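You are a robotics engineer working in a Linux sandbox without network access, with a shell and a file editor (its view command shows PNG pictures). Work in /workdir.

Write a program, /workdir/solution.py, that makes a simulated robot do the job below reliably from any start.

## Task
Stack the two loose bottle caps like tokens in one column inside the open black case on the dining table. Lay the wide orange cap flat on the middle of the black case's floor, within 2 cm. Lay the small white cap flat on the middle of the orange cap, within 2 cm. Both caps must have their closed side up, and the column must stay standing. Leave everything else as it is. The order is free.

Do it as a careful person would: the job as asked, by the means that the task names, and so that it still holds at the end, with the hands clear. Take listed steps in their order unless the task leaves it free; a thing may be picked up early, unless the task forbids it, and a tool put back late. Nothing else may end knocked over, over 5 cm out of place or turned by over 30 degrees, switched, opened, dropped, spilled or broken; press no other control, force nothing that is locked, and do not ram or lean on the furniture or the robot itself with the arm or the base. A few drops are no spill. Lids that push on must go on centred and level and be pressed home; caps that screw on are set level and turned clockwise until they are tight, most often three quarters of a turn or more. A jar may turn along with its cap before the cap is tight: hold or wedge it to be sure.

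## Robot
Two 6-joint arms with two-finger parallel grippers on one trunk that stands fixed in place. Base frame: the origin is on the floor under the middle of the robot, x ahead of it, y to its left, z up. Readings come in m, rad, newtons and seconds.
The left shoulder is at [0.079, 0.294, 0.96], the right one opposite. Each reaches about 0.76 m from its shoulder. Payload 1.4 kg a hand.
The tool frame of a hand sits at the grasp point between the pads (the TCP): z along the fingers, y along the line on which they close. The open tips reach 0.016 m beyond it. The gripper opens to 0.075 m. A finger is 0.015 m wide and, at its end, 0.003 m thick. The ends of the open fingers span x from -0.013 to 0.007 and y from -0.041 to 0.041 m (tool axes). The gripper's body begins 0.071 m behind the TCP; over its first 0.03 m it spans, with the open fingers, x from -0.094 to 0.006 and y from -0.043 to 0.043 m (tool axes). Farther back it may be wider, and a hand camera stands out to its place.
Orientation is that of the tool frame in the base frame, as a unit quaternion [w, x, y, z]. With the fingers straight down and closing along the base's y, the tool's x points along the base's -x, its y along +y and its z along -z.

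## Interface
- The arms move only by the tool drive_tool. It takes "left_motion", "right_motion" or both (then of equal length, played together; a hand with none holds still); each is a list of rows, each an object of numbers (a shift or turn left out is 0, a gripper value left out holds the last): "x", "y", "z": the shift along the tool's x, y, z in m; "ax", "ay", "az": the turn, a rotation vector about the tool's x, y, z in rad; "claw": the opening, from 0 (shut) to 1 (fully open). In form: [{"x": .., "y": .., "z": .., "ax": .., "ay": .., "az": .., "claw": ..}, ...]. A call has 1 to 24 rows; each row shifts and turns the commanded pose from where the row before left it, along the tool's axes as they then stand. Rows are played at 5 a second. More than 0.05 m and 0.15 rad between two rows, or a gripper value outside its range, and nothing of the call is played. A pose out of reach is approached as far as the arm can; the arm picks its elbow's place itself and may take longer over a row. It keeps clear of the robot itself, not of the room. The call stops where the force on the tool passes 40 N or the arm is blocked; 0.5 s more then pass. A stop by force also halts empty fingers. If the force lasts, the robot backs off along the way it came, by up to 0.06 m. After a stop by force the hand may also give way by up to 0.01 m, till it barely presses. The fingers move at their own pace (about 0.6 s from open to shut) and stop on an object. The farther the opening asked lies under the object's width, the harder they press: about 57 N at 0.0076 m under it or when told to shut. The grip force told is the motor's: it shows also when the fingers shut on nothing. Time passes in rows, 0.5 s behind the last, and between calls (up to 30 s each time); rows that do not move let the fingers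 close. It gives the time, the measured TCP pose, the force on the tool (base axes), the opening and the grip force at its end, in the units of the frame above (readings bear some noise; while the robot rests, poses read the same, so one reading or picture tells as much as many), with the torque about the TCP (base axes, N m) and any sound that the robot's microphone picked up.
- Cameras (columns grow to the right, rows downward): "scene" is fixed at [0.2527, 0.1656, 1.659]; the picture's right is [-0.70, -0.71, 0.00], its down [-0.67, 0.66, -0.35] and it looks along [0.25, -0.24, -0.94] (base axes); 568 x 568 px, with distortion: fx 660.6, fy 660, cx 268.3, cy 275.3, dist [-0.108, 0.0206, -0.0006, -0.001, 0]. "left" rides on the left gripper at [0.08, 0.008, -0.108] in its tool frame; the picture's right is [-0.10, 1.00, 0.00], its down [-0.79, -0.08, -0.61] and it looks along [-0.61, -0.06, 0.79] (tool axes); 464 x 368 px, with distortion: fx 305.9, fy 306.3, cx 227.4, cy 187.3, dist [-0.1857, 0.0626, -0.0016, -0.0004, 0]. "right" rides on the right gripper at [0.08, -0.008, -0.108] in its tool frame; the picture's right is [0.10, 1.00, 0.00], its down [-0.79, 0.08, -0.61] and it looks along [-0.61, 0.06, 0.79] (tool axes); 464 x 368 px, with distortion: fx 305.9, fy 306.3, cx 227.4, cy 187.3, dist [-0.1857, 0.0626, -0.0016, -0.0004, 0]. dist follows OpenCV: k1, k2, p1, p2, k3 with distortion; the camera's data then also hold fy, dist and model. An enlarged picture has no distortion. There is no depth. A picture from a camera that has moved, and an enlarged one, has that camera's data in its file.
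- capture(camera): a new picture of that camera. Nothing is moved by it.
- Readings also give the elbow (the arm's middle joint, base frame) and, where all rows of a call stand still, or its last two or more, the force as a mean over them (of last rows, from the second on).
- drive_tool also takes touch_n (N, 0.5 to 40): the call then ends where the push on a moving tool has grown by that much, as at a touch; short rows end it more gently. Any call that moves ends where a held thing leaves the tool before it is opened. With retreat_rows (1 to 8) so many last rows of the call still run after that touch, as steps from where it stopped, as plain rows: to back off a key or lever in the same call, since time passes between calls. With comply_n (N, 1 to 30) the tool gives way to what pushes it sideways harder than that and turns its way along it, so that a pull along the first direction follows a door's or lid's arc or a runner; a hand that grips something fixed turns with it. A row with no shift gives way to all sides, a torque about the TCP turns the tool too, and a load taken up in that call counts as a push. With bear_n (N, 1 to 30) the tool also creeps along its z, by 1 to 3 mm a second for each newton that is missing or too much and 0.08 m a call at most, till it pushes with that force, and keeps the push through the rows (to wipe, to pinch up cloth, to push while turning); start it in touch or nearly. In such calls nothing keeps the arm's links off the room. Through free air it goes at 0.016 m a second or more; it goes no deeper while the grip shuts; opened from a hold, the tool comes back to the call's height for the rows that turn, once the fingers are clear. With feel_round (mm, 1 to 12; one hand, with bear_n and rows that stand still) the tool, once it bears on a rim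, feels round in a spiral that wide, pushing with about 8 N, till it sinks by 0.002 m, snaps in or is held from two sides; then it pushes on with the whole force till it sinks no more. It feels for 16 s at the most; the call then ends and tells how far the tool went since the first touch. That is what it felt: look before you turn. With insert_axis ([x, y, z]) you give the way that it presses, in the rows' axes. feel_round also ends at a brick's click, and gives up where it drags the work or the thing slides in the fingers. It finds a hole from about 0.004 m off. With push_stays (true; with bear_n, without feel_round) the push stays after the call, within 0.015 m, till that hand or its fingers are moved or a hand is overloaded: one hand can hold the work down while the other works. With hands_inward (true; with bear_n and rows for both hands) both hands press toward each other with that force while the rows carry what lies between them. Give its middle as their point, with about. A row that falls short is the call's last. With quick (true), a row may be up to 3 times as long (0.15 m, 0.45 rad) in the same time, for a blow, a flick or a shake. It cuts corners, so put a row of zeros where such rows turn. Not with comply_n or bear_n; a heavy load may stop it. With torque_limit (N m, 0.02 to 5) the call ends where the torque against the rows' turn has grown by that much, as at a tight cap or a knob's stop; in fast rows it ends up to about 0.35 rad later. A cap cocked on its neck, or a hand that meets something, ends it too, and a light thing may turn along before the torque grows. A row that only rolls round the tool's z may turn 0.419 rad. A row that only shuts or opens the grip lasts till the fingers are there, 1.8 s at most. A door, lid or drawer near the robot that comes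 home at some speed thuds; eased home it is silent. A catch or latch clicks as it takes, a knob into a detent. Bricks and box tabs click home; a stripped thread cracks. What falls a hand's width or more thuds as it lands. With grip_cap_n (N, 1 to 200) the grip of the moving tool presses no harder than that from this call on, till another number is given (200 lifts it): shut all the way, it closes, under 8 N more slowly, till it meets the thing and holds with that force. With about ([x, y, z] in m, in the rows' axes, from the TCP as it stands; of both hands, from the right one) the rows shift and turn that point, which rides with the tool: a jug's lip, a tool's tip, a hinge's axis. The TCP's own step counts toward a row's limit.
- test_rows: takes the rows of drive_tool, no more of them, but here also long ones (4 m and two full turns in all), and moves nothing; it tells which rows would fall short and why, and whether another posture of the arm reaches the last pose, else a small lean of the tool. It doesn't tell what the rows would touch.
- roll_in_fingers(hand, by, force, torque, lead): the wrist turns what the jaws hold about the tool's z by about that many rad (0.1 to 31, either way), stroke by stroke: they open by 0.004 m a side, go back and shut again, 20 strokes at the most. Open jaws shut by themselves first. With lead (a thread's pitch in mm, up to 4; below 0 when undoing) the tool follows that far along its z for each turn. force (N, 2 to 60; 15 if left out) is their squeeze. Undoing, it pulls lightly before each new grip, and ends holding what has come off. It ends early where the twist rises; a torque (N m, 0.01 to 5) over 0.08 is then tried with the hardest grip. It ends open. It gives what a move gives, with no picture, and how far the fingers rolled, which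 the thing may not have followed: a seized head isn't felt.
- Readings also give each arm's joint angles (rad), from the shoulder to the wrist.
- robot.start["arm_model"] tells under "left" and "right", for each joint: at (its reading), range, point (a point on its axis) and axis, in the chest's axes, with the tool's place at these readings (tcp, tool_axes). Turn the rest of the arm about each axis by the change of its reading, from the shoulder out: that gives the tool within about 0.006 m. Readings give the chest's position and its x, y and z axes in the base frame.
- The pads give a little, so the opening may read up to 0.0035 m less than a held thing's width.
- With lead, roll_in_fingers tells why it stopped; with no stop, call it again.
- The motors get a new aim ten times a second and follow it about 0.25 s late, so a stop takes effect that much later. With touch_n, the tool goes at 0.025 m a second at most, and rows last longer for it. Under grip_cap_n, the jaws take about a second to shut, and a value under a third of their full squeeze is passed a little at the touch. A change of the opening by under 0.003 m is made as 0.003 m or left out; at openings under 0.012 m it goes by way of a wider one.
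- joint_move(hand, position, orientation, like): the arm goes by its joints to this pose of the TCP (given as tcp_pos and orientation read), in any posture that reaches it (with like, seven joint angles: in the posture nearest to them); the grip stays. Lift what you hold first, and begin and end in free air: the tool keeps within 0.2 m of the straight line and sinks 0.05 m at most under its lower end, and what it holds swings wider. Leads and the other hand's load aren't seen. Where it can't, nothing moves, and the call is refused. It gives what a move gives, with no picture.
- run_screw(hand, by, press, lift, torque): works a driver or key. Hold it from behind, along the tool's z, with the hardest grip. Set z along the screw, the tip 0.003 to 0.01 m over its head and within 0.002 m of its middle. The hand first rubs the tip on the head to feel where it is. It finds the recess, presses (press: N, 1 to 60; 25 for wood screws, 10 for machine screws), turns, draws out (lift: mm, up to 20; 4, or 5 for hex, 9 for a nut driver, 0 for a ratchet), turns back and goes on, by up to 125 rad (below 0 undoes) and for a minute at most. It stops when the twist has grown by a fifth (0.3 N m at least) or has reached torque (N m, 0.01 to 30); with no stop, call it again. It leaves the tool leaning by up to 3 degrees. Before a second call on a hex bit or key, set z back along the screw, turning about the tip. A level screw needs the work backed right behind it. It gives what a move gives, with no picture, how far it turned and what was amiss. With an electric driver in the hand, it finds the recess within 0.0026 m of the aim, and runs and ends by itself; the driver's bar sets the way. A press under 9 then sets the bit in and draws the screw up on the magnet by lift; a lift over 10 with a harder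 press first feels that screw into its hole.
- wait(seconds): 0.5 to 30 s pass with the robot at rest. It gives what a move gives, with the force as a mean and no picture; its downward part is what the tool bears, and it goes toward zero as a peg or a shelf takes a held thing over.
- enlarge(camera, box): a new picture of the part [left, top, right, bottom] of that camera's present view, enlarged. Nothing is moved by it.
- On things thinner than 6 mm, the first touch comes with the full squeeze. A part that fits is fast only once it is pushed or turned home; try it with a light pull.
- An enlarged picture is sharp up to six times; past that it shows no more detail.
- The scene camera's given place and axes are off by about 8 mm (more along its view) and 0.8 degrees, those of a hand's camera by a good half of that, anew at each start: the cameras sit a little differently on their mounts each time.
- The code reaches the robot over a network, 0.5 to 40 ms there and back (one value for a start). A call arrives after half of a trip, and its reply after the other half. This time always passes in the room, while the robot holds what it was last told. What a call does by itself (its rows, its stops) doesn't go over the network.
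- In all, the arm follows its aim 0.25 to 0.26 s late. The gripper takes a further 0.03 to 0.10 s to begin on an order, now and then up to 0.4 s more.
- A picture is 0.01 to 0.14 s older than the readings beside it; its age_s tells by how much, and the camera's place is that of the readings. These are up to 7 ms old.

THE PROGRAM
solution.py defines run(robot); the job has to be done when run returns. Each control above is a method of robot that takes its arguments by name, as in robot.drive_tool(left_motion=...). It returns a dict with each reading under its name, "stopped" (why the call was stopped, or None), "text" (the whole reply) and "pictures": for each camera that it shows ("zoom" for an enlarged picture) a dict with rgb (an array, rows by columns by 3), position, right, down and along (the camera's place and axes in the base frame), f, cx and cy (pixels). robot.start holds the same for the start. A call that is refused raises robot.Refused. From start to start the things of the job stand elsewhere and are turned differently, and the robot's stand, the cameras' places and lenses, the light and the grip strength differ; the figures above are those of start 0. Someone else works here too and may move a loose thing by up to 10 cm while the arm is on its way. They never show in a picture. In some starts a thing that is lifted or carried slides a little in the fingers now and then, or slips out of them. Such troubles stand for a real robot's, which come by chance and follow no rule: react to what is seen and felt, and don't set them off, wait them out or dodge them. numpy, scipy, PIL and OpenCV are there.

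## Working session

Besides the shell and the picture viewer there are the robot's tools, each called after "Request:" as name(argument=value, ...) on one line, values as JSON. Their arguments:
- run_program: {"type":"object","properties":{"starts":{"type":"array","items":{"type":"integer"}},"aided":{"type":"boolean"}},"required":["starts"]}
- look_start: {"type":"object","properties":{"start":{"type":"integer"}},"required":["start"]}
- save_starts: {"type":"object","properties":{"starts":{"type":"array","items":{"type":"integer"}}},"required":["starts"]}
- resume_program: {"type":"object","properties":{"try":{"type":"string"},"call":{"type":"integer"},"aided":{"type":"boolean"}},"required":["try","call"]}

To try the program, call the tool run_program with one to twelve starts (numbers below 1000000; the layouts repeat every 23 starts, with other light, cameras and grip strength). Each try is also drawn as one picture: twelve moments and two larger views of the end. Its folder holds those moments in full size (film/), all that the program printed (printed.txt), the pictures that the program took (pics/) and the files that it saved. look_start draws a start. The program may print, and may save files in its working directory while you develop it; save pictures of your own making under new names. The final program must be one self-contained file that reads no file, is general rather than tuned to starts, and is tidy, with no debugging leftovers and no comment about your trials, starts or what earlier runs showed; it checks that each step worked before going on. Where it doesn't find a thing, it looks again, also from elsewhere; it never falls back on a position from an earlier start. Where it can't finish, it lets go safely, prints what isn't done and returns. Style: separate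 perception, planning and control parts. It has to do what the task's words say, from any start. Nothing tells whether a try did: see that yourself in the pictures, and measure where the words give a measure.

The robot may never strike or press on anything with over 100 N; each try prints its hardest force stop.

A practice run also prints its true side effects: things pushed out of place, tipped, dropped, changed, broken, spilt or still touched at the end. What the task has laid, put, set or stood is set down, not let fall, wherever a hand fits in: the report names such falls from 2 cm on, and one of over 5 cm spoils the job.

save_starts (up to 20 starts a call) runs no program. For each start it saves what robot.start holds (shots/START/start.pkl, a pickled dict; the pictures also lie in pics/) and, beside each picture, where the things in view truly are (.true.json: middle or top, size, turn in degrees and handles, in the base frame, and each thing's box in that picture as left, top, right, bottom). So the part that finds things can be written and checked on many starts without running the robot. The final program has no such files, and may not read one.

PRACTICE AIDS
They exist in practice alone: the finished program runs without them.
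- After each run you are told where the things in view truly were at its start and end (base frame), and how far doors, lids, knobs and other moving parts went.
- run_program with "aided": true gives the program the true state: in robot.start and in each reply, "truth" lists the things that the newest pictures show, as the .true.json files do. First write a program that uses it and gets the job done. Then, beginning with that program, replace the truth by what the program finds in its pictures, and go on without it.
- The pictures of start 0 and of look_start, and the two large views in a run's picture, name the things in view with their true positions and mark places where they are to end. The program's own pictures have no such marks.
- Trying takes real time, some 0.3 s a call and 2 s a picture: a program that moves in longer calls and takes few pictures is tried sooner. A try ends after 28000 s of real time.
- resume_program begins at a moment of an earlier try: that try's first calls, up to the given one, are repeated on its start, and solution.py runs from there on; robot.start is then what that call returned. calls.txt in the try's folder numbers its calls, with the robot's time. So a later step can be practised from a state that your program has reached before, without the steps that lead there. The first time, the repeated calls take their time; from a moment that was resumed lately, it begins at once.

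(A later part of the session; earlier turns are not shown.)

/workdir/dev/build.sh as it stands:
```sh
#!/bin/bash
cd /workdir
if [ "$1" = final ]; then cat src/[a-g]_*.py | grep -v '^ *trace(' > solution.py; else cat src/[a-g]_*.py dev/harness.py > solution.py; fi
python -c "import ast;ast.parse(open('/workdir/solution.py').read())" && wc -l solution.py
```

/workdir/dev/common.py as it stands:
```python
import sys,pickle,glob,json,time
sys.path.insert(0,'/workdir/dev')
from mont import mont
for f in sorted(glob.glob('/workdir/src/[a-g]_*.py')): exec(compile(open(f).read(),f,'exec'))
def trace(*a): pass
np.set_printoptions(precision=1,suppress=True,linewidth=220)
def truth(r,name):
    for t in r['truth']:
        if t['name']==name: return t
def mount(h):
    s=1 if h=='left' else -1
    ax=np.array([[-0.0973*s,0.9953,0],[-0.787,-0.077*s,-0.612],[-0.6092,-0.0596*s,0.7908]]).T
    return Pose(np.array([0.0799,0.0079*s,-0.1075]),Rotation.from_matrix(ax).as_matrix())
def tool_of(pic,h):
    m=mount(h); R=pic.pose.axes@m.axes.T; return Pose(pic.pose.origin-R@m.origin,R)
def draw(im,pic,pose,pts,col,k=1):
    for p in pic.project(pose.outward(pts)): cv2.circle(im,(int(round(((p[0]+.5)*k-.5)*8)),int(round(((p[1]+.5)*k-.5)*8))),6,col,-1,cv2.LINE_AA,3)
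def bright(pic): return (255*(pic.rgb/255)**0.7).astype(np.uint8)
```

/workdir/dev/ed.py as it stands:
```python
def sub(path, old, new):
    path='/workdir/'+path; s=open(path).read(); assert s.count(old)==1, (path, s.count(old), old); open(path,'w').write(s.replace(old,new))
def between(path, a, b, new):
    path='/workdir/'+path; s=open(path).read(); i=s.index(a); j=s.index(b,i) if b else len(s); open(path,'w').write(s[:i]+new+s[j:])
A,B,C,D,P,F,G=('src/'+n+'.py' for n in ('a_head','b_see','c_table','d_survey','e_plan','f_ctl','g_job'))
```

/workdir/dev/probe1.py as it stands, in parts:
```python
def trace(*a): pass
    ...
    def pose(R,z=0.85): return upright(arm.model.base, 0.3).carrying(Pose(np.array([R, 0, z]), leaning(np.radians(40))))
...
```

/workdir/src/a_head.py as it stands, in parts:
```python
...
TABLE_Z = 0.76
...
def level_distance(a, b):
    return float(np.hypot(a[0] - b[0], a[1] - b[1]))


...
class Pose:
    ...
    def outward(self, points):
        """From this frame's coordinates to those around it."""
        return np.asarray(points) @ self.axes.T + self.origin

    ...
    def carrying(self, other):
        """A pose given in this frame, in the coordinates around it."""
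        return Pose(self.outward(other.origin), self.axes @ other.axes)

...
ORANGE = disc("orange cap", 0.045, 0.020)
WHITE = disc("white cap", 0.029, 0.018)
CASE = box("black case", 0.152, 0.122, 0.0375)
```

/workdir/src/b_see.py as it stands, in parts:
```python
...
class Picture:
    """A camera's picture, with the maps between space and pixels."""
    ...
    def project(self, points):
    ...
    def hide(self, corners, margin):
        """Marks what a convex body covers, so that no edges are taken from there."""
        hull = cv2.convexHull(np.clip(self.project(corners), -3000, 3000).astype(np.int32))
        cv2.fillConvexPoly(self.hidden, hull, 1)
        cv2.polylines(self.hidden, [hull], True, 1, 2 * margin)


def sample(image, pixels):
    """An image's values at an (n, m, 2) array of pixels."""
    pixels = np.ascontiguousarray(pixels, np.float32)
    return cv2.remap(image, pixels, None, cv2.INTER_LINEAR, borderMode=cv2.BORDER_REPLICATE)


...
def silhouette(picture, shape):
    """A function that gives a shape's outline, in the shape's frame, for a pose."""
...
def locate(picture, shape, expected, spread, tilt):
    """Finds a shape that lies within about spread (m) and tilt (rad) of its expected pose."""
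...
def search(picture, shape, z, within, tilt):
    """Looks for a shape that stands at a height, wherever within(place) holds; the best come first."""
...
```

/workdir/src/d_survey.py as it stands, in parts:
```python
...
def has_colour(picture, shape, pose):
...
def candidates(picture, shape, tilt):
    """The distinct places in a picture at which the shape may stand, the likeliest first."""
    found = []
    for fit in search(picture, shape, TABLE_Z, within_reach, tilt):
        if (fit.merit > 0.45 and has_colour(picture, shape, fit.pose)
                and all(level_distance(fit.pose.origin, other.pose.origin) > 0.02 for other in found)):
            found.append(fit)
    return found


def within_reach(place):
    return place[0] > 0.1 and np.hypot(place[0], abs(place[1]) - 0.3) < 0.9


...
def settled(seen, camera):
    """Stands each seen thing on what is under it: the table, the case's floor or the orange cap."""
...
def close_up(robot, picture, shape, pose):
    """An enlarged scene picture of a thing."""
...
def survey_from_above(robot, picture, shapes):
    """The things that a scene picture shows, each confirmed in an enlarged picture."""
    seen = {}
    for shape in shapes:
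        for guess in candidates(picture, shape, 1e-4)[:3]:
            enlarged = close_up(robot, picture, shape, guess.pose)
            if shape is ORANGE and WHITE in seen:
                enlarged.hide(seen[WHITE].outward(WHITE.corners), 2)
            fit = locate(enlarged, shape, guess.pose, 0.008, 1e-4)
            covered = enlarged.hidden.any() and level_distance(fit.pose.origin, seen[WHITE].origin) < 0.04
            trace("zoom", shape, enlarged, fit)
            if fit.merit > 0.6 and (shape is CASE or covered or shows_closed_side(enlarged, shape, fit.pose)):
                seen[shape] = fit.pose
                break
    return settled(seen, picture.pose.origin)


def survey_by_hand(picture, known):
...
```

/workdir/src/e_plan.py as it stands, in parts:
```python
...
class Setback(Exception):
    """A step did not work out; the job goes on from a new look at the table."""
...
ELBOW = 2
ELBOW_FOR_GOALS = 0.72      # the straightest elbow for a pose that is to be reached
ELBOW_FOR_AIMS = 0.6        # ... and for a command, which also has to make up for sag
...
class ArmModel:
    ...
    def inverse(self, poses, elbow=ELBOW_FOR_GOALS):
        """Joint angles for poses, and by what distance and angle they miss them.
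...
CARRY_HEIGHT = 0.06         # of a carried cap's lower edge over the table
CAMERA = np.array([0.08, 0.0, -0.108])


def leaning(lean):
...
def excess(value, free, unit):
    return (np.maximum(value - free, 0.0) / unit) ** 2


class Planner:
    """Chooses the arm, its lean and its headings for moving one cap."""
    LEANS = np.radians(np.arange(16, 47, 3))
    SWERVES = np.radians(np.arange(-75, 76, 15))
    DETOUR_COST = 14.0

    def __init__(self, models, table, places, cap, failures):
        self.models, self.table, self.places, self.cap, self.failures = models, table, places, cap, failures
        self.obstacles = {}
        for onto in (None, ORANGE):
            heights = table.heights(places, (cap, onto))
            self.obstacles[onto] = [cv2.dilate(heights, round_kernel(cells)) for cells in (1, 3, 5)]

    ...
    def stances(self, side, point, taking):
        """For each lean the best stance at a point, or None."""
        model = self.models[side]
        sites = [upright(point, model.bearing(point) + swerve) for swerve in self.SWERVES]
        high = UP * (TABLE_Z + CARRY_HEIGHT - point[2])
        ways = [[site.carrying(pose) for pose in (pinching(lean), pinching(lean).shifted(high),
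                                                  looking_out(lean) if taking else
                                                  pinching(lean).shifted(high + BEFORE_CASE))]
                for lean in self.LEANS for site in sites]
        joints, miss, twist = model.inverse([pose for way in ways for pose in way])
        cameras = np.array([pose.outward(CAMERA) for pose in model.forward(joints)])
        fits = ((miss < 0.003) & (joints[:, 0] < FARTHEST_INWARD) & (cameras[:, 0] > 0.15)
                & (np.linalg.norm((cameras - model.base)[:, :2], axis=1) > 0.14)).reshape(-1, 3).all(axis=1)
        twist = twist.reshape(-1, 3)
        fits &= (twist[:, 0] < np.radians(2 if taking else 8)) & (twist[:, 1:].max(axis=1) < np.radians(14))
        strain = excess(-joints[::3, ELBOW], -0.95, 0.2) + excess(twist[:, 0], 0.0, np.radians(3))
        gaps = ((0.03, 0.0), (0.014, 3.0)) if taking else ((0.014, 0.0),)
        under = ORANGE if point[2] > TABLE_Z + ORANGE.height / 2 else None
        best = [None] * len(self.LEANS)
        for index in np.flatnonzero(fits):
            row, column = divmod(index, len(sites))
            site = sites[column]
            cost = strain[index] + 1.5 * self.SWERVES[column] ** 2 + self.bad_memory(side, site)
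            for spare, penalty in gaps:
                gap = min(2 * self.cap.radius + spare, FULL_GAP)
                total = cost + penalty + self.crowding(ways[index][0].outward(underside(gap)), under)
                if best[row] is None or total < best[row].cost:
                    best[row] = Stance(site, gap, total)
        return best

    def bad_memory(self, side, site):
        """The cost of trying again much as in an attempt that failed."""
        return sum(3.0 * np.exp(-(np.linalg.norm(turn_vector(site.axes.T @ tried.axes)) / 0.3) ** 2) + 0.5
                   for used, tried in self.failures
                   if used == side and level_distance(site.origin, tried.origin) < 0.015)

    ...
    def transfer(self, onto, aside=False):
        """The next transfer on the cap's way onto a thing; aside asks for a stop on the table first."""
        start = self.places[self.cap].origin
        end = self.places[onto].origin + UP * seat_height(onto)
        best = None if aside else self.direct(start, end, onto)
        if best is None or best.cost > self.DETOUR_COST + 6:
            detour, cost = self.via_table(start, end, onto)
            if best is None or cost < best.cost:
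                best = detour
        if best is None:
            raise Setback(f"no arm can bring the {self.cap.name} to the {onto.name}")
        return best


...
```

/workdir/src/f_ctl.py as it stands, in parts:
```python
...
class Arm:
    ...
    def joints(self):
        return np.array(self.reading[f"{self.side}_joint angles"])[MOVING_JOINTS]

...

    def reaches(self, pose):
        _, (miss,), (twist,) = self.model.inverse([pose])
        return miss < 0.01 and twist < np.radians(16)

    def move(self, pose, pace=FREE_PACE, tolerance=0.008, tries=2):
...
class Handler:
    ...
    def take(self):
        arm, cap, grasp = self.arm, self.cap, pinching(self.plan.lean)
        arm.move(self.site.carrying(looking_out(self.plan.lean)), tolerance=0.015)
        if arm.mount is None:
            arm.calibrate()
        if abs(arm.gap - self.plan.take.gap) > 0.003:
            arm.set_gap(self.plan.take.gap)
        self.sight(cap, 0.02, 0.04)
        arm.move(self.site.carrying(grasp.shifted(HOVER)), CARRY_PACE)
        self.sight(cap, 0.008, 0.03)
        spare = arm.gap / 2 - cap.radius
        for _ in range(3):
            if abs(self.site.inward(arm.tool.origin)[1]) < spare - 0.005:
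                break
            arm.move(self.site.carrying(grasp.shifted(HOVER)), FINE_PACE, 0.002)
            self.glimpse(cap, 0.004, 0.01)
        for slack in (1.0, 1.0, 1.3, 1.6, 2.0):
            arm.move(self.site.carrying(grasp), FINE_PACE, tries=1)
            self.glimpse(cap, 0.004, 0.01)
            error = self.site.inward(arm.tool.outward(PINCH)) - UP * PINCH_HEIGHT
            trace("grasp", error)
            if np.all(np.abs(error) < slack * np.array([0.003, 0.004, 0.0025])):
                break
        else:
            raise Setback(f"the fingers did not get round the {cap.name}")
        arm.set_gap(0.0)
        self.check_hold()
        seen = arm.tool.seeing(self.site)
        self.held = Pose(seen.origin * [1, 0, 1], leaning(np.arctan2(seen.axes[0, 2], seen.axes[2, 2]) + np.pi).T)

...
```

```bash
cd /workdir && python - <<'E'
exec(open('/workdir/dev/ed.py').read())
sub(P,"ELBOW_FOR_GOALS = 0.72      #","ELBOW_FOR_GOALS = 0.72      #")
sub(P,"DETOUR_COST = 14.0","DETOUR_COST = 8.0")
sub(P,"best.cost > self.DETOUR_COST + 6","best.cost > self.DETOUR_COST")
sub(P,"/ 0.3) ** 2) + 0.5","/ 0.3) ** 2) + 1.5")
sub(P,"strain = excess(-joints[::3, ELBOW], -0.95, 0.2) + excess(twist[:, 0], 0.0, np.radians(3))",
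"strain = excess(-joints[::3, ELBOW], -1.05, 0.2) + excess(twist[:, 0], 0.0, np.radians(3))")
sub(P,'''CAMERA = np.array([0.08, 0.0, -0.108])
''','''CAMERA = np.array([0.08, 0.0, -0.108])
MOST_LEAN = np.radians(50)  # beyond this the hand's camera comes down on the table
''')
sub(F,'''    def reaches(self, pose):
        _, (miss,), (twist,) = self.model.inverse([pose])
        return miss < 0.01 and twist < np.radians(16)
''','''    def reaches(self, pose, tilt=np.radians(18)):
        """Whether the tool gets to a pose, if need be by tilting so much."""
        _, (miss,), (twist,) = self.model.inverse([pose])
        return miss < 0.01 and twist < tilt
''')
sub(F,'''        spare = arm.gap / 2 - cap.radius
''','''        if not arm.reaches(self.site.carrying(grasp), min(MOST_LEAN - self.plan.lean, np.radians(12))):
            raise Setback(f"the {cap.name} is too far for the {arm.side} arm")
        spare = arm.gap / 2 - cap.radius
''')
E
python dev/t7.py | cut -c1-100 | awk '{ if ($0 ~ /lean 4[36]/ || $0 ~ />t/ || $0 !~ /lean/ || $1==5) print }'; dev/build.sh
```

```text
 0 w>o right lean 43 take R0.613 sw  45 c 3.6 g0.059 put R0.626 sw -15 c 0.1 h0.820 tot 6.0 0.2s
 5 o>b right lean 37 take R0.573 sw   0 c 0.0 g0.075 put R0.612 sw -15 c 0.9 h0.820 tot 1.2 0.2s
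 5 w>o right lean 46 take R0.670 sw   0 c 2.4 g0.059 put R0.612 sw   0 c 0.0 h0.820 tot 6.4 0.2s
 8 o>b right lean 43 take R0.477 sw   0 c 0.0 g0.075 put R0.650 sw -30 c 3.8 h0.820 tot 6.0 0.2s
11 w>o left  lean 43 take R0.518 sw -30 c 0.4 g0.059 put R0.664 sw   0 c 2.9 h0.820 tot 5.6 0.2s
1367 solution.py
```

Request:
run_program(starts=[104,113,116,120,123,126])

```text
start 104: the program ran to its end; ended at 548 s after 289 calls; force stops 0; side effects: none; picture: runs/015_start104/film.png
truly, at the start (base frame, m): detergent bottle cap middle [0.347, 0.219, 0.77], turned -45.0 degrees; black case top [0.612, 0.11, 0.764], turned 153.0 degrees; lotion bottle cap middle [0.418, 0.289, 0.769], turned -45.0 degrees; aa battery middle [0.298, 0.31, 0.767], turned -45.0 degrees; plastic carrier bag middle [0.595, 0.458, 0.806]; storage case middle [0.612, 0.11, 0.779], turned 153.0 degrees
truly, at the end (base frame, m): detergent bottle cap middle [0.613, 0.114, 0.774], turned -17.0 degrees; black case top [0.612, 0.11, 0.764], turned 153.0 degrees; lotion bottle cap middle [0.608, 0.116, 0.793], turned -63.0 degrees; aa battery middle [0.298, 0.31, 0.767], turned -45.0 degrees; plastic carrier bag middle [0.595, 0.458, 0.806]
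The left hand moves the orange cap to the black case.
The left hand moves the white cap to the orange cap.
Setback: the orange cap was not found.
Setback: the orange cap was not found.
Setback: the orange cap was not found.
Setback: the orange cap was not found.
Setback: the orange cap was not found.
Setback: the orange cap was not found.
Setback: the orange cap was not found.
Setback: the orange cap was not found.
Setback: the orange cap was not found.
Setback: the orange cap was not found.
Not done: the orange cap is not on the middle of the black case.
Not done: the white cap is not on the middle of the orange cap.

start 113: the program ran to its end; ended at 125 s after 78 calls; force stops 0; side effects: none; picture: runs/015_start113/film.png
truly, at the start (base frame, m): detergent bottle cap middle [0.351, 0.144, 0.77], turned -45.0 degrees; black case top [0.557, -0.1, 0.764], turned 42.0 degrees; lotion bottle cap middle [0.422, 0.214, 0.769], turned -45.0 degrees; aa battery middle [0.302, 0.235, 0.767], turned -45.0 degrees; storage case middle [0.557, -0.1, 0.779], turned 42.0 degrees; plastic carrier bag middle [0.524, 0.457, 0.806]; overshoe pouch middle [0.731, 0.272, 0.769], turned -105.0 degrees
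truly, at the end (base frame, m): detergent bottle cap middle [0.559, -0.101, 0.774], turned -95.0 degrees; black case top [0.557, -0.1, 0.764], turned 42.0 degrees; lotion bottle cap middle [0.553, -0.098, 0.793], turned -71.0 degrees; plastic carrier bag middle [0.524, 0.457, 0.806]; aa battery middle [0.302, 0.235, 0.767], turned -45.0 degrees
The right hand moves the orange cap to the black case.
The left hand moves the white cap to the orange cap.
The orange cap lies 2 mm from the middle of the black case.
The white cap lies 7 mm from the middle of the orange cap.

start 116: the program ran to its end; ended at 116 s after 74 calls; force stops 0; side effects: none; picture: runs/015_start116/film.png
truly, at the start (base frame, m): detergent bottle cap middle [0.361, 0.063, 0.77], turned -45.0 degrees; black case top [0.654, -0.052, 0.764], turned -146.0 degrees; lotion bottle cap middle [0.432, 0.134, 0.769], turned -45.0 degrees; aa battery middle [0.312, 0.155, 0.767], turned -45.0 degrees; overshoe pouch middle [0.554, 0.378, 0.769], turned -105.0 degrees; storage case middle [0.654, -0.052, 0.779], turned -146.0 degrees; plastic carrier bag middle [0.348, 0.563, 0.806]
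truly, at the end (base frame, m): detergent bottle cap middle [0.652, -0.053, 0.774], turned -58.0 degrees; black case top [0.654, -0.051, 0.764], turned -146.0 degrees; lotion bottle cap middle [0.647, -0.057, 0.793], turned -69.0 degrees; plastic carrier bag middle [0.348, 0.563, 0.806]; kitchen scale tare button middle [0.395, -0.742, 0.869], slid to -0.0 (shut 0.0, open 0.002); overshoe pouch middle [0.554, 0.378, 0.769], turned -105.0 degrees; kitchen scale middle [0.495, -0.764, 0.859], turned -135.0 degrees; striped dish sponge middle [0.595, 0.577, 0.779]; shower cap sachet middle [0.59, 0.601, 0.77], turned -71.0 degrees; aa battery middle [0.312, 0.155, 0.767], turned -45.0 degrees; dust mask sachet middle [0.618, 0.522, 0.763], turned -63.0 degrees; spray bottle trigger middle [0.304, -0.917, 1.075], turned to -0.0 degrees (shut 0.0, open 20.0)
truly, parts that move: kitchen scale tare button slides from 0 (shut) to 2 (open) mm: -0 at the start, -0 to -0 on the way, -0 at the end; spray bottle trigger turns from 0 (shut) to 20 (open) degrees: -0 at the start, -0 to -0 on the way, -0 at the end
The right hand moves the orange cap to the black case.
The right hand moves the white cap to the orange cap.
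The orange cap lies 4 mm from the middle of the black case.
The white cap lies 6 mm from the middle of the orange cap.

start 120: the program ran to its end; ended at 208 s after 130 calls; force stops 0; side effects: none; picture: runs/015_start120/film.png
truly, at the start (base frame, m): detergent bottle cap middle [0.565, 0.001, 0.77], turned -45.0 degrees; black case top [0.663, -0.138, 0.764], turned -5.0 degrees; lotion bottle cap middle [0.636, 0.071, 0.769], turned -45.0 degrees; aa battery middle [0.516, 0.092, 0.767], turned -45.0 degrees; storage case middle [0.663, -0.138, 0.779], turned -5.0 degrees
truly, at the end (base frame, m): detergent bottle cap middle [0.665, -0.138, 0.774], turned -79.0 degrees; black case top [0.663, -0.138, 0.764], turned -5.0 degrees; lotion bottle cap middle [0.659, -0.139, 0.793], turned -76.0 degrees; plastic carrier bag middle [0.595, 0.457, 0.806]
The right hand moves the orange cap to the black case.
The right hand moves the white cap to the orange cap.
Setback: the white cap is too far for the right arm.
The left hand moves the white cap to the bare table.
The right hand moves the white cap to the orange cap.
The orange cap lies 3 mm from the middle of the black case.
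The white cap lies 6 mm from the middle of the orange cap.

start 123: the program ran to its end; ended at 115 s after 75 calls; force stops 0; side effects: none; picture: runs/015_start123/film.png
truly, at the start (base frame, m): detergent bottle cap middle [0.453, -0.014, 0.77], turned -45.0 degrees; black case top [0.681, -0.077, 0.764], turned -93.0 degrees; lotion bottle cap middle [0.523, 0.057, 0.769], turned -45.0 degrees; aa battery middle [0.403, 0.078, 0.767], turned -45.0 degrees; storage case middle [0.681, -0.077, 0.779], turned -93.0 degrees; plastic carrier bag middle [0.595, 0.387, 0.806]
truly, at the end (base frame, m): detergent bottle cap middle [0.686, -0.075, 0.774], turned -62.0 degrees; black case top [0.681, -0.077, 0.764], turned -93.0 degrees; lotion bottle cap middle [0.685, -0.073, 0.793], turned -64.0 degrees; plastic carrier bag middle [0.595, 0.387, 0.806]
The right hand moves the orange cap to the black case.
The right hand moves the white cap to the orange cap.
The orange cap lies 5 mm from the middle of the black case.
The white cap lies 2 mm from the middle of the orange cap.

start 126: the program ran to its end; ended at 292 s after 165 calls; force stops 0; side effects: none; picture: runs/015_start126/film.png
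truly, at the start (base frame, m): detergent bottle cap middle [0.487, 0.091, 0.77], turned -45.0 degrees; black case top [0.569, -0.126, 0.764], turned -62.0 degrees; lotion bottle cap middle [0.558, 0.162, 0.769], turned -45.0 degrees; storage case middle [0.569, -0.126, 0.779], turned -62.0 degrees; plastic carrier bag middle [0.56, 0.422, 0.806]; aa battery middle [0.438, 0.183, 0.767], turned -45.0 degrees
truly, at the end (base frame, m): detergent bottle cap middle [0.578, -0.126, 0.774], turned -68.0 degrees; black case top [0.569, -0.126, 0.764], turned -62.0 degrees; lotion bottle cap middle [0.579, -0.125, 0.793], turned -137.0 degrees; plastic carrier bag middle [0.56, 0.422, 0.806]; aa battery middle [0.438, 0.183, 0.767], turned -45.0 degrees
The right hand moves the orange cap to the black case.
The left hand moves the white cap to the orange cap.
Setback: the orange cap was not found.
Setback: the orange cap was not found.
The right hand moves the white cap to the orange cap.
The orange cap lies 8 mm from the middle of the black case.
The white cap lies 2 mm from the middle of the orange cap.
```

```bash
cd /workdir && for n in 104 126; do awk '/PLAN white/{n++} n>=1' runs/015_start$n/out.txt | grep "zoom\|PLACES" | head -7 | tr -s ' ' | cut -c1-110; done; python - <<'E'
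exec(open('/workdir/dev/t10.py').read().split("if __name__")[0])
ims=[]
for n in (104,126):
    fs=sorted(glob.glob(f'/workdir/runs/015_start{n}/pics/*scene.png'))[3:4]
    for f in fs:
        d=json.load(open(f[:-4]+'.json')); d['rgb']=np.array(Image.open(f).convert('RGB')); p=Picture(d)
        c=candidates(p,CASE,1e-4)[0].pose; px=p.project(c.origin)[0].astype(int)
        print(n,[(round(x.merit,2),x.pose.origin*1000,has_colour(p,ORANGE,x.pose)) for x in search(p,ORANGE,TABLE_Z,within_reach,1e-4)[:3]])
        ims.append(cv2.resize(bright(p)[px[1]-60:px[1]+60,px[0]-60:px[0]+60],None,fx=4,fy=4,interpolation=cv2.INTER_CUBIC))
Image.fromarray(np.hstack(ims)).save('/tmp/v.png')
E
```

```text
[ 107.6] zoom black case sup 0.96 vis 1.00 d [605.7 97.5 754.1] [ 0. -0. 153.6] at [605.7 97.5 754.1] tilt 0.0
[ 107.6] zoom white cap sup 1.00 vis 1.00 d [603.2 105.3 769.2] [-0. -0. 0.] at [603.2 105.3 769.2] tilt 0.0
[ 114.7] zoom black case sup 0.98 vis 1.00 d [605.7 97.5 754. ] [ 0. -0. 153.6] at [605.7 97.5 754. ] tilt 0.0
[ 114.7] zoom white cap sup 1.00 vis 1.00 d [603.2 105.4 769.1] [-0. -0. 0.] at [603.2 105.4 769.1] tilt 0.0
[ 150.9] PLACES {'white cap': [605.0, 107.0, 764.0], 'black case': [604.0, 96.0, 760.0]}
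[ 150.9] zoom black case sup 0.97 vis 1.00 d [605.7 97.6 753.9] [ 0. -0. 153.6] at [605.7 97.6 753.9] tilt 0.0
[ 150.9] zoom white cap sup 1.00 vis 1.00 d [603.2 105.3 769.2] [-0. -0. 0.] at [603.2 105.3 769.2] tilt 0.0
[ 117.7] zoom black case sup 0.92 vis 1.00 d [ 550.4 -132.1 755.3] [ 0. 0. 118.] at [ 550.4 -132.1 755.3] tilt
[ 117.7] zoom white cap sup 1.00 vis 1.00 d [ 553.3 -131.3 776.3] [-0. 0. 0.] at [ 553.3 -131.3 776.3] tilt 0.
[ 124.8] zoom black case sup 0.92 vis 1.00 d [ 550.3 -132. 755.4] [ 0. 0. 118.] at [ 550.3 -132. 755.4] tilt 0
[ 124.8] zoom white cap sup 1.00 vis 1.00 d [ 553.3 -131.3 776.4] [-0. 0. 0.] at [ 553.3 -131.3 776.4] tilt 0.
[ 161.7] PLACES {'black case': [549.0, -130.0, 760.0], 'white cap': [558.0, -137.0, 764.0]}
[ 161.7] zoom black case sup 0.92 vis 1.00 d [ 550.4 -132.1 755.2] [ 0. 0. 118.] at [ 550.4 -132.1 755.2] tilt
[ 161.7] zoom white cap sup 1.00 vis 1.00 d [ 553.3 -131.3 776.4] [-0. 0. 0.] at [ 553.3 -131.3 776.4] tilt 0.
104 [(np.float64(0.89), array([605. , 101.9, 758.9]), np.False_), (np.float64(0.54), array([914.1, 507. , 779.1]), np.False_), (np.float64(0.5), array([833.6, 301.9, 755.6]), np.False_)]
126 [(np.float64(0.96), array([ 556. , -131.8,  763. ]), np.False_), (np.float64(0.43), array([ 700.8, -338.6,  771.2]), np.False_), (np.float64(0.4), array([711.4, 204.3, 745.2]), np.False_)]
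```

View /tmp/v.png

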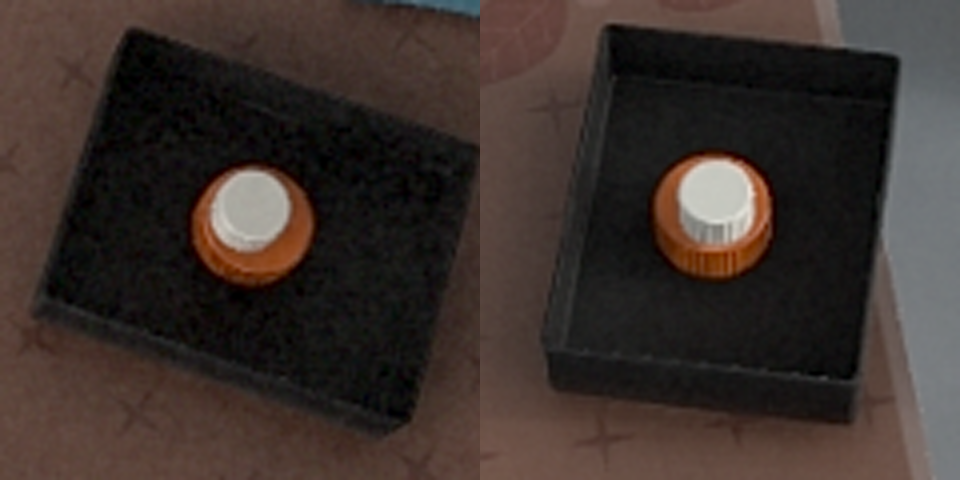

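```bash
cd /workdir && python - <<'E'
exec(open('/workdir/dev/ed.py').read())
between(D,"def top_face","def candidates",'''def has_colour(picture, shape, pose):
    """Whether enough of the inside of an outline has the thing's colour; a part may be covered."""
    ring = picture.project(pose.outward(silhouette(picture, shape)(pose)[0]))
    middle = ring.mean(axis=0)
    red, green, blue = sample(picture.logs, [middle + (ring - middle) * size for size in (0.5, 0.7, 0.85)]).T
    brightness = (red + green + blue) / 3 - picture.usual_brightness
    if shape is ORANGE:
        return np.mean((red - green > 0.4) & (red - blue > 0.65)) > 0.2
    if shape is WHITE:
        return np.mean((abs(red - green) < 0.2) & (abs(red - blue) < 0.35) & (brightness > 0.2)) > 0.4
    return np.mean(brightness < -0.3) > 0.5


def shows_closed_side(picture, cap, pose):
    """A closed top is evenly coloured; the hollow side is not."""
    rings = np.vstack([np.c_[cap.footprint * size, np.full(len(cap.footprint), cap.height)]
                       for size in (0.1, 0.3, 0.5, 0.7)])
    brightness = sample(picture.logs, picture.project(pose.outward(rings))[None]).mean(axis=-1)
    return np.ptp(np.percentile(brightness, [5, 95])) < 0.15


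''')
E
cat > dev/t13.py <<'E'
exec(open('/workdir/dev/t10.py').read().split("if __name__")[0])
from multiprocessing import Pool
def one(f):
    d=json.load(open(f[:-4]+'.json')); d['rgb']=np.array(Image.open(f).convert('RGB')); p=Picture(d)
    return f,[[round(float(c.merit),2) for c in candidates(p,s,1e-4)] for s in (CASE,ORANGE,WHITE)]
fs=[]
for run in sum((sorted(glob.glob(g)) for g in sys.argv[1:]),[]):
    x=sorted(glob.glob(run+'/pics/*scene.png'))[1:]; fs+=x[:3]+x[3:][-1:]
with Pool(8) as pool: R=pool.map(one,fs)
print(len(R),'min best',[min(r[1][k][0] if r[1][k] else 0 for r in R) for k in range(3)],'max second',[max((r[1][k][1] if len(r[1][k])>1 else 0) for r in R) for k in range(3)])
for f,r in R:
    if any(not c or c[0]<0.7 for c in r): print(f,r)
E
nproc; OMP_NUM_THREADS=1 python dev/t13.py 'runs/011_*' 'runs/012_*' 'runs/015_*'
```

```text
2
100 min best [0.81, 0.64, 0.74] max second [0.62, 0, 0.84]
runs/011_start110/pics/004_scene.png [[0.82], [0.67], [0.86, 0.56, 0.5]]
runs/011_start110/pics/082_scene.png [[0.81], [0.68], [1.0, 0.57]]
runs/011_start111/pics/092_scene.png [[0.97], [0.69], [1.0, 0.46]]
runs/012_start113/pics/004_scene.png [[1.0, 0.53], [0.64], [0.81, 0.47]]
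runs/012_start114/pics/095_scene.png [[0.95, 0.57, 0.55], [0.68], [1.0, 0.56]]
runs/015_start113/pics/004_scene.png [[1.0, 0.53], [0.64], [0.81, 0.47]]
```

```bash
cd /workdir && cat >> dev/t13.py <<'E'
ims=[]
for f,r in R:
    if len(r[2])>1 and r[2][1]>0.62 and len(ims)<16:
        d=json.load(open(f[:-4]+'.json')); d['rgb']=np.array(Image.open(f).convert('RGB')); p=Picture(d); c=candidates(p,WHITE,1e-4)[1]
        im=cv2.resize(bright(p),None,fx=3,fy=3,interpolation=cv2.INTER_CUBIC); draw(im,p,c.pose,silhouette(p,WHITE)(c.pose)[0][::3],(0,255,0),3); x,y=(p.project(c.pose.origin)[0]*3).astype(int)
        im=np.pad(im,((100,100),(100,100),(0,0)))[y:y+200,x:x+200].copy(); cv2.putText(im,f'{f.split("start")[1][:3]} {r[2][0]} {r[2][1]}',(2,190),0,.6,(255,255,0),2); ims.append(im); print(f[5:17],c.pose.origin*1000,end=';')
while len(ims)%8: ims.append(ims[0]*0)
Image.fromarray(np.vstack([np.hstack(ims[i:i+8]) for i in range(0,len(ims),8)])).save('/tmp/v.png')
E
OMP_NUM_THREADS=1 python dev/t13.py 'runs/011_*' 'runs/012_*' 'runs/015_*' | tail -1
```

```text
011_start102 [112.9 688.4 762.7];011_start102 [113.2 689.  762.5];011_start104 [171.2 755.1 764.3];011_start106 [183.3 172.  751.7];011_start109 [881.2 367.5 763. ];011_start109 [880.7 367.4 763.6];011_start109 [880.9 367.4 763.4];015_start104 [200.7 904.7 779.4];
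```

View /tmp/v.png

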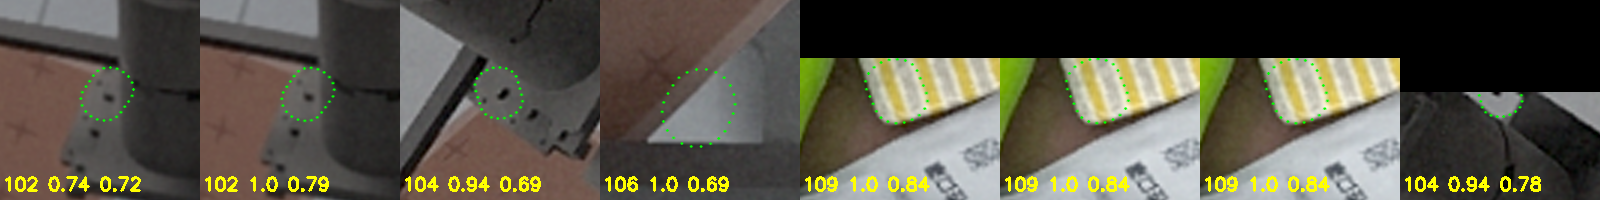

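```bash
cd /workdir && python - <<'E'
exec(open('/workdir/dev/ed.py').read())
sub(D,"        if (fit.merit > 0.45 and has_colour(picture, shape, fit.pose)\n","        if (fit.merit > 0.45 and within_reach(fit.pose.origin) and has_colour(picture, shape, fit.pose)\n")
sub(D,"place[0] > 0.1 and np.hypot(place[0], abs(place[1]) - 0.3) < 0.9","place[0] > 0.1 and np.hypot(place[0], abs(place[1]) - 0.3) < 0.88")
between(D,"    seen = {}\n    for shape in shapes:","    return settled(seen, picture.pose.origin)",'''    seen = {}
    for shape in shapes:
        best = 0.6
        for guess in candidates(picture, shape, 1e-4)[:3]:
            enlarged = close_up(robot, picture, shape, guess.pose)
            covered = shape is ORANGE and WHITE in seen and level_distance(guess.pose.origin, seen[WHITE].origin) < 0.04
            if covered:
                enlarged.hide(seen[WHITE].outward(WHITE.corners), 2)
            fit = locate(enlarged, shape, guess.pose, 0.008, 1e-4)
            trace("zoom", shape, enlarged, fit)
            if fit.merit > best and (shape is CASE or covered or shows_closed_side(enlarged, shape, fit.pose)):
                seen[shape], best = fit.pose, fit.merit
            if best > 0.85:
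                break
''')
E
dev/build.sh
```

```text
1367 solution.py
```

Request:
run_program(starts=[5001,5002,5003,5004,5005,5006,5007,5008,5009,5010,5011,5012])

```text
start 5001: the program ran to its end; ended at 117 s after 77 calls; force stops 0; side effects: none; picture: runs/016_start5001/film.png
truly, at the start (base frame, m): detergent bottle cap middle [0.302, 0.122, 0.77], turned -45.0 degrees; black case top [0.586, -0.013, 0.764], turned -57.0 degrees; lotion bottle cap middle [0.373, 0.193, 0.769], turned -45.0 degrees; aa battery middle [0.253, 0.214, 0.767], turned -45.0 degrees; plastic carrier bag middle [0.524, 0.387, 0.806]; storage case middle [0.586, -0.013, 0.779], turned -57.0 degrees
truly, at the end (base frame, m): detergent bottle cap middle [0.591, -0.01, 0.774], turned -78.0 degrees; black case top [0.586, -0.013, 0.764], turned -57.0 degrees; lotion bottle cap middle [0.589, -0.01, 0.793], turned -75.0 degrees; plastic carrier bag middle [0.524, 0.387, 0.806]; aa battery middle [0.253, 0.214, 0.767], turned -45.0 degrees
The right hand moves the orange cap to the black case.
The right hand moves the white cap to the orange cap.
The orange cap lies 5 mm from the middle of the black case.
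The white cap lies 3 mm from the middle of the orange cap.

start 5002: the program ran to its end; ended at 130 s after 83 calls; force stops 0; side effects: none; picture: runs/016_start5002/film.png
truly, at the start (base frame, m): detergent bottle cap middle [0.487, 0.091, 0.77], turned -45.0 degrees; black case top [0.569, -0.126, 0.764], turned -62.0 degrees; lotion bottle cap middle [0.558, 0.162, 0.769], turned -45.0 degrees; aa battery middle [0.438, 0.183, 0.767], turned -45.0 degrees; storage case middle [0.569, -0.126, 0.779], turned -62.0 degrees; plastic carrier bag middle [0.56, 0.422, 0.806]
truly, at the end (base frame, m): detergent bottle cap middle [0.575, -0.125, 0.774], turned -61.0 degrees; black case top [0.569, -0.126, 0.764], turned -62.0 degrees; lotion bottle cap middle [0.571, -0.118, 0.793], turned -70.0 degrees; plastic carrier bag middle [0.56, 0.422, 0.806]; aa battery middle [0.438, 0.183, 0.767], turned -45.0 degrees
The right hand moves the orange cap to the black case.
The left hand moves the white cap to the orange cap.
The orange cap lies 5 mm from the middle of the black case.
The white cap lies 8 mm from the middle of the orange cap.

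start 5003: the program ran to its end; ended at 111 s after 74 calls; force stops 0; side effects: none; picture: runs/016_start5003/film.png
truly, at the start (base frame, m): detergent bottle cap middle [0.347, 0.218, 0.77], turned -45.0 degrees; black case top [0.612, 0.11, 0.764], turned 153.0 degrees; lotion bottle cap middle [0.418, 0.289, 0.769], turned -45.0 degrees; aa battery middle [0.298, 0.31, 0.767], turned -45.0 degrees; plastic carrier bag middle [0.595, 0.457, 0.806]; storage case middle [0.612, 0.11, 0.779], turned 153.0 degrees
truly, at the end (base frame, m): detergent bottle cap middle [0.61, 0.11, 0.774], turned -4.0 degrees; black case top [0.612, 0.11, 0.764], turned 153.0 degrees; lotion bottle cap middle [0.607, 0.114, 0.793], turned -66.0 degrees; aa battery middle [0.298, 0.31, 0.767], turned -45.0 degrees; plastic carrier bag middle [0.595, 0.457, 0.806]
The left hand moves the orange cap to the black case.
The left hand moves the white cap to the orange cap.
The orange cap lies 2 mm from the middle of the black case.
The white cap lies 6 mm from the middle of the orange cap.

start 5004: the program ran to its end; ended at 111 s after 70 calls; force stops 0; side effects: none; picture: runs/016_start5004/film.png
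truly, at the start (base frame, m): detergent bottle cap middle [0.308, 0.116, 0.77], turned -45.0 degrees; black case top [0.531, -0.057, 0.764], turned 76.0 degrees; lotion bottle cap middle [0.379, 0.187, 0.769], turned -45.0 degrees; aa battery middle [0.259, 0.208, 0.767], turned -45.0 degrees; plastic carrier bag middle [0.489, 0.422, 0.806]; storage case middle [0.531, -0.057, 0.779], turned 76.0 degrees; overshoe pouch middle [0.695, 0.237, 0.769], turned -105.0 degrees
truly, at the end (base frame, m): detergent bottle cap middle [0.53, -0.055, 0.774], turned -28.0 degrees; black case top [0.531, -0.057, 0.764], turned 76.0 degrees; lotion bottle cap middle [0.528, -0.05, 0.793], turned -61.0 degrees; plastic carrier bag middle [0.489, 0.422, 0.805]; aa battery middle [0.259, 0.208, 0.767], turned -45.0 degrees
The left hand moves the orange cap to the black case.
The left hand moves the white cap to the orange cap.
The orange cap lies 3 mm from the middle of the black case.
The white cap lies 5 mm from the middle of the orange cap.

start 5005: the program ran to its end; ended at 127 s after 83 calls; force stops 0; side effects: none; picture: runs/016_start5005/film.png
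truly, at the start (base frame, m): detergent bottle cap middle [0.528, 0.061, 0.77], turned -45.0 degrees; black case top [0.631, -0.011, 0.764], turned -143.0 degrees; lotion bottle cap middle [0.598, 0.132, 0.769], turned -45.0 degrees; aa battery middle [0.478, 0.153, 0.767], turned -45.0 degrees; storage case middle [0.631, -0.011, 0.779], turned -143.0 degrees; plastic carrier bag middle [0.595, 0.387, 0.806]
truly, at the end (base frame, m): detergent bottle cap middle [0.629, -0.011, 0.774], turned -27.0 degrees; black case top [0.631, -0.011, 0.764], turned -143.0 degrees; lotion bottle cap middle [0.622, -0.006, 0.793], turned -58.0 degrees; plastic carrier bag middle [0.595, 0.386, 0.805]
The right hand moves the orange cap to the black case.
The left hand moves the white cap to the orange cap.
The orange cap lies 4 mm from the middle of the black case.
The white cap lies 8 mm from the middle of the orange cap.

start 5006: the program ran to its end; ended at 115 s after 78 calls; force stops 0; side effects: none; picture: runs/016_start5006/film.png
truly, at the start (base frame, m): detergent bottle cap middle [0.334, 0.161, 0.77], turned -45.0 degrees; black case top [0.612, 0.019, 0.764], turned -118.0 degrees; lotion bottle cap middle [0.404, 0.232, 0.769], turned -45.0 degrees; aa battery middle [0.284, 0.253, 0.767], turned -45.0 degrees; plastic carrier bag middle [0.524, 0.457, 0.806]; storage case middle [0.612, 0.019, 0.779], turned -118.0 degrees; overshoe pouch middle [0.731, 0.272, 0.769], turned -105.0 degrees
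truly, at the end (base frame, m): detergent bottle cap middle [0.618, 0.016, 0.774], turned -37.0 degrees; black case top [0.612, 0.019, 0.764], turned -118.0 degrees; lotion bottle cap middle [0.618, 0.017, 0.793], turned -70.0 degrees; plastic carrier bag middle [0.524, 0.457, 0.805]; aa battery middle [0.284, 0.253, 0.767], turned -45.0 degrees
The left hand moves the orange cap to the black case.
The left hand moves the white cap to the orange cap.
The orange cap lies 6 mm from the middle of the black case.
The white cap lies 1 mm from the middle of the orange cap.

start 5007: the program ran to its end; ended at 124 s after 80 calls; force stops 0; side effects: none; picture: runs/016_start5007/film.png
truly, at the start (base frame, m): detergent bottle cap middle [0.392, 0.103, 0.77], turned -45.0 degrees; black case top [0.555, -0.032, 0.764], turned 137.0 degrees; lotion bottle cap middle [0.463, 0.173, 0.769], turned -45.0 degrees; aa battery middle [0.343, 0.194, 0.767], turned -45.0 degrees; storage case middle [0.555, -0.032, 0.779], turned 137.0 degrees; plastic carrier bag middle [0.56, 0.422, 0.806]
truly, at the end (base frame, m): detergent bottle cap middle [0.558, -0.031, 0.774], turned -69.0 degrees; black case top [0.555, -0.032, 0.764], turned 137.0 degrees; lotion bottle cap middle [0.559, -0.034, 0.793], turned -60.0 degrees; plastic carrier bag middle [0.56, 0.422, 0.806]; aa battery middle [0.343, 0.194, 0.767], turned -45.0 degrees
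The right hand moves the orange cap to the black case.
The left hand moves the white cap to the orange cap.
The orange cap lies 1 mm from the middle of the black case.
The white cap lies 3 mm from the middle of the orange cap.

start 5008: the program ran to its end; ended at 117 s after 75 calls; force stops 0; side effects: none; picture: runs/016_start5008/film.png
truly, at the start (base frame, m): detergent bottle cap middle [0.342, 0.082, 0.77], turned -45.0 degrees; black case top [0.477, -0.013, 0.764], turned 75.0 degrees; lotion bottle cap middle [0.413, 0.153, 0.769], turned -45.0 degrees; aa battery middle [0.293, 0.174, 0.767], turned -45.0 degrees; storage case middle [0.477, -0.013, 0.779], turned 75.0 degrees; plastic carrier bag middle [0.524, 0.387, 0.806]
truly, at the end (base frame, m): detergent bottle cap middle [0.48, -0.015, 0.774], turned -40.0 degrees; black case top [0.477, -0.013, 0.764], turned 75.0 degrees; lotion bottle cap middle [0.475, -0.016, 0.793], turned -61.0 degrees; plastic carrier bag middle [0.524, 0.387, 0.806]; aa battery middle [0.293, 0.174, 0.767], turned -45.0 degrees
The left hand moves the orange cap to the black case.
The right hand moves the white cap to the orange cap.
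The orange cap lies 3 mm from the middle of the black case.
The white cap lies 5 mm from the middle of the orange cap.

start 5009: the program ran to its end; ended at 117 s after 77 calls; force stops 0; side effects: none; picture: runs/016_start5009/film.png
truly, at the start (base frame, m): detergent bottle cap middle [0.275, 0.149, 0.77], turned -45.0 degrees; black case top [0.504, -0.053, 0.764], turned 90.0 degrees; lotion bottle cap middle [0.346, 0.22, 0.769], turned -45.0 degrees; plastic carrier bag middle [0.489, 0.422, 0.806]; aa battery middle [0.226, 0.241, 0.767], turned -45.0 degrees; storage case middle [0.504, -0.053, 0.779], turned 90.0 degrees; overshoe pouch middle [0.695, 0.237, 0.769], turned -105.0 degrees; striped dish sponge middle [0.737, 0.436, 0.779]; dust mask sachet middle [0.759, 0.381, 0.763], turned -63.0 degrees; shower cap sachet middle [0.732, 0.46, 0.77], turned -71.0 degrees
truly, at the end (base frame, m): detergent bottle cap middle [0.504, -0.056, 0.774], turned -85.0 degrees; black case top [0.504, -0.053, 0.764], turned 90.0 degrees; lotion bottle cap middle [0.501, -0.056, 0.793], turned -81.0 degrees; plastic carrier bag middle [0.489, 0.422, 0.806]; aa battery middle [0.226, 0.241, 0.767], turned -45.0 degrees
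The right hand moves the orange cap to the black case.
The right hand moves the white cap to the orange cap.
The orange cap lies 3 mm from the middle of the black case.
The white cap lies 3 mm from the middle of the orange cap.

start 5010: the program ran to its end; ended at 122 s after 74 calls; force stops 0; side effects: none; picture: runs/016_start5010/film.png
truly, at the start (base frame, m): detergent bottle cap middle [0.314, 0.181, 0.77], turned -45.0 degrees; black case top [0.573, -0.034, 0.764], turned -89.0 degrees; lotion bottle cap middle [0.385, 0.252, 0.769], turned -45.0 degrees; aa battery middle [0.265, 0.273, 0.767], turned -45.0 degrees; plastic carrier bag middle [0.524, 0.458, 0.806]; storage case middle [0.573, -0.034, 0.779], turned -89.0 degrees
truly, at the end (base frame, m): detergent bottle cap middle [0.571, -0.036, 0.774], turned -82.0 degrees; black case top [0.573, -0.034, 0.764], turned -89.0 degrees; lotion bottle cap middle [0.567, -0.03, 0.793], turned -70.0 degrees; plastic carrier bag middle [0.524, 0.457, 0.805]; aa battery middle [0.265, 0.273, 0.767], turned -45.0 degrees
The right hand moves the orange cap to the black case.
The left hand moves the white cap to the orange cap.
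The orange cap lies 3 mm from the middle of the black case.
The white cap lies 8 mm from the middle of the orange cap.

start 5011: the program ran to its end; ended at 129 s after 88 calls; force stops 0; side effects: none; picture: runs/016_start5011/film.png
truly, at the start (base frame, m): detergent bottle cap middle [0.334, 0.161, 0.77], turned -45.0 degrees; black case top [0.583, -0.07, 0.764], turned 81.0 degrees; lotion bottle cap middle [0.405, 0.231, 0.769], turned -45.0 degrees; aa battery middle [0.285, 0.252, 0.767], turned -45.0 degrees; plastic carrier bag middle [0.56, 0.422, 0.806]; storage case middle [0.583, -0.07, 0.779], turned 81.0 degrees
truly, at the end (base frame, m): detergent bottle cap middle [0.589, -0.068, 0.774], turned -81.0 degrees; black case top [0.583, -0.07, 0.764], turned 81.0 degrees; lotion bottle cap middle [0.589, -0.068, 0.793], turned -78.0 degrees; aa battery middle [0.285, 0.252, 0.767], turned -45.0 degrees; plastic carrier bag middle [0.56, 0.422, 0.806]
The right hand moves the orange cap to the black case.
The right hand moves the white cap to the orange cap.
The orange cap lies 5 mm from the middle of the black case.
The white cap lies 0 mm from the middle of the orange cap.

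start 5012: the program ran to its end; ended at 117 s after 75 calls; force stops 0; side effects: none; picture: runs/016_start5012/film.png
truly, at the start (base frame, m): detergent bottle cap middle [0.351, 0.144, 0.77], turned -45.0 degrees; black case top [0.557, -0.1, 0.764], turned 42.0 degrees; lotion bottle cap middle [0.422, 0.214, 0.769], turned -45.0 degrees; aa battery middle [0.302, 0.235, 0.767], turned -45.0 degrees; storage case middle [0.557, -0.1, 0.779], turned 42.0 degrees; plastic carrier bag middle [0.524, 0.458, 0.806]; overshoe pouch middle [0.73, 0.272, 0.769], turned -105.0 degrees
truly, at the end (base frame, m): detergent bottle cap middle [0.56, -0.097, 0.774], turned -80.0 degrees; black case top [0.557, -0.1, 0.764], turned 42.0 degrees; lotion bottle cap middle [0.558, -0.096, 0.793], turned -79.0 degrees; plastic carrier bag middle [0.524, 0.458, 0.806]; aa battery middle [0.302, 0.235, 0.767], turned -45.0 degrees
The right hand moves the orange cap to the black case.
The right hand moves the white cap to the orange cap.
The orange cap lies 4 mm from the middle of the black case.
The white cap lies 2 mm from the middle of the orange cap.
```

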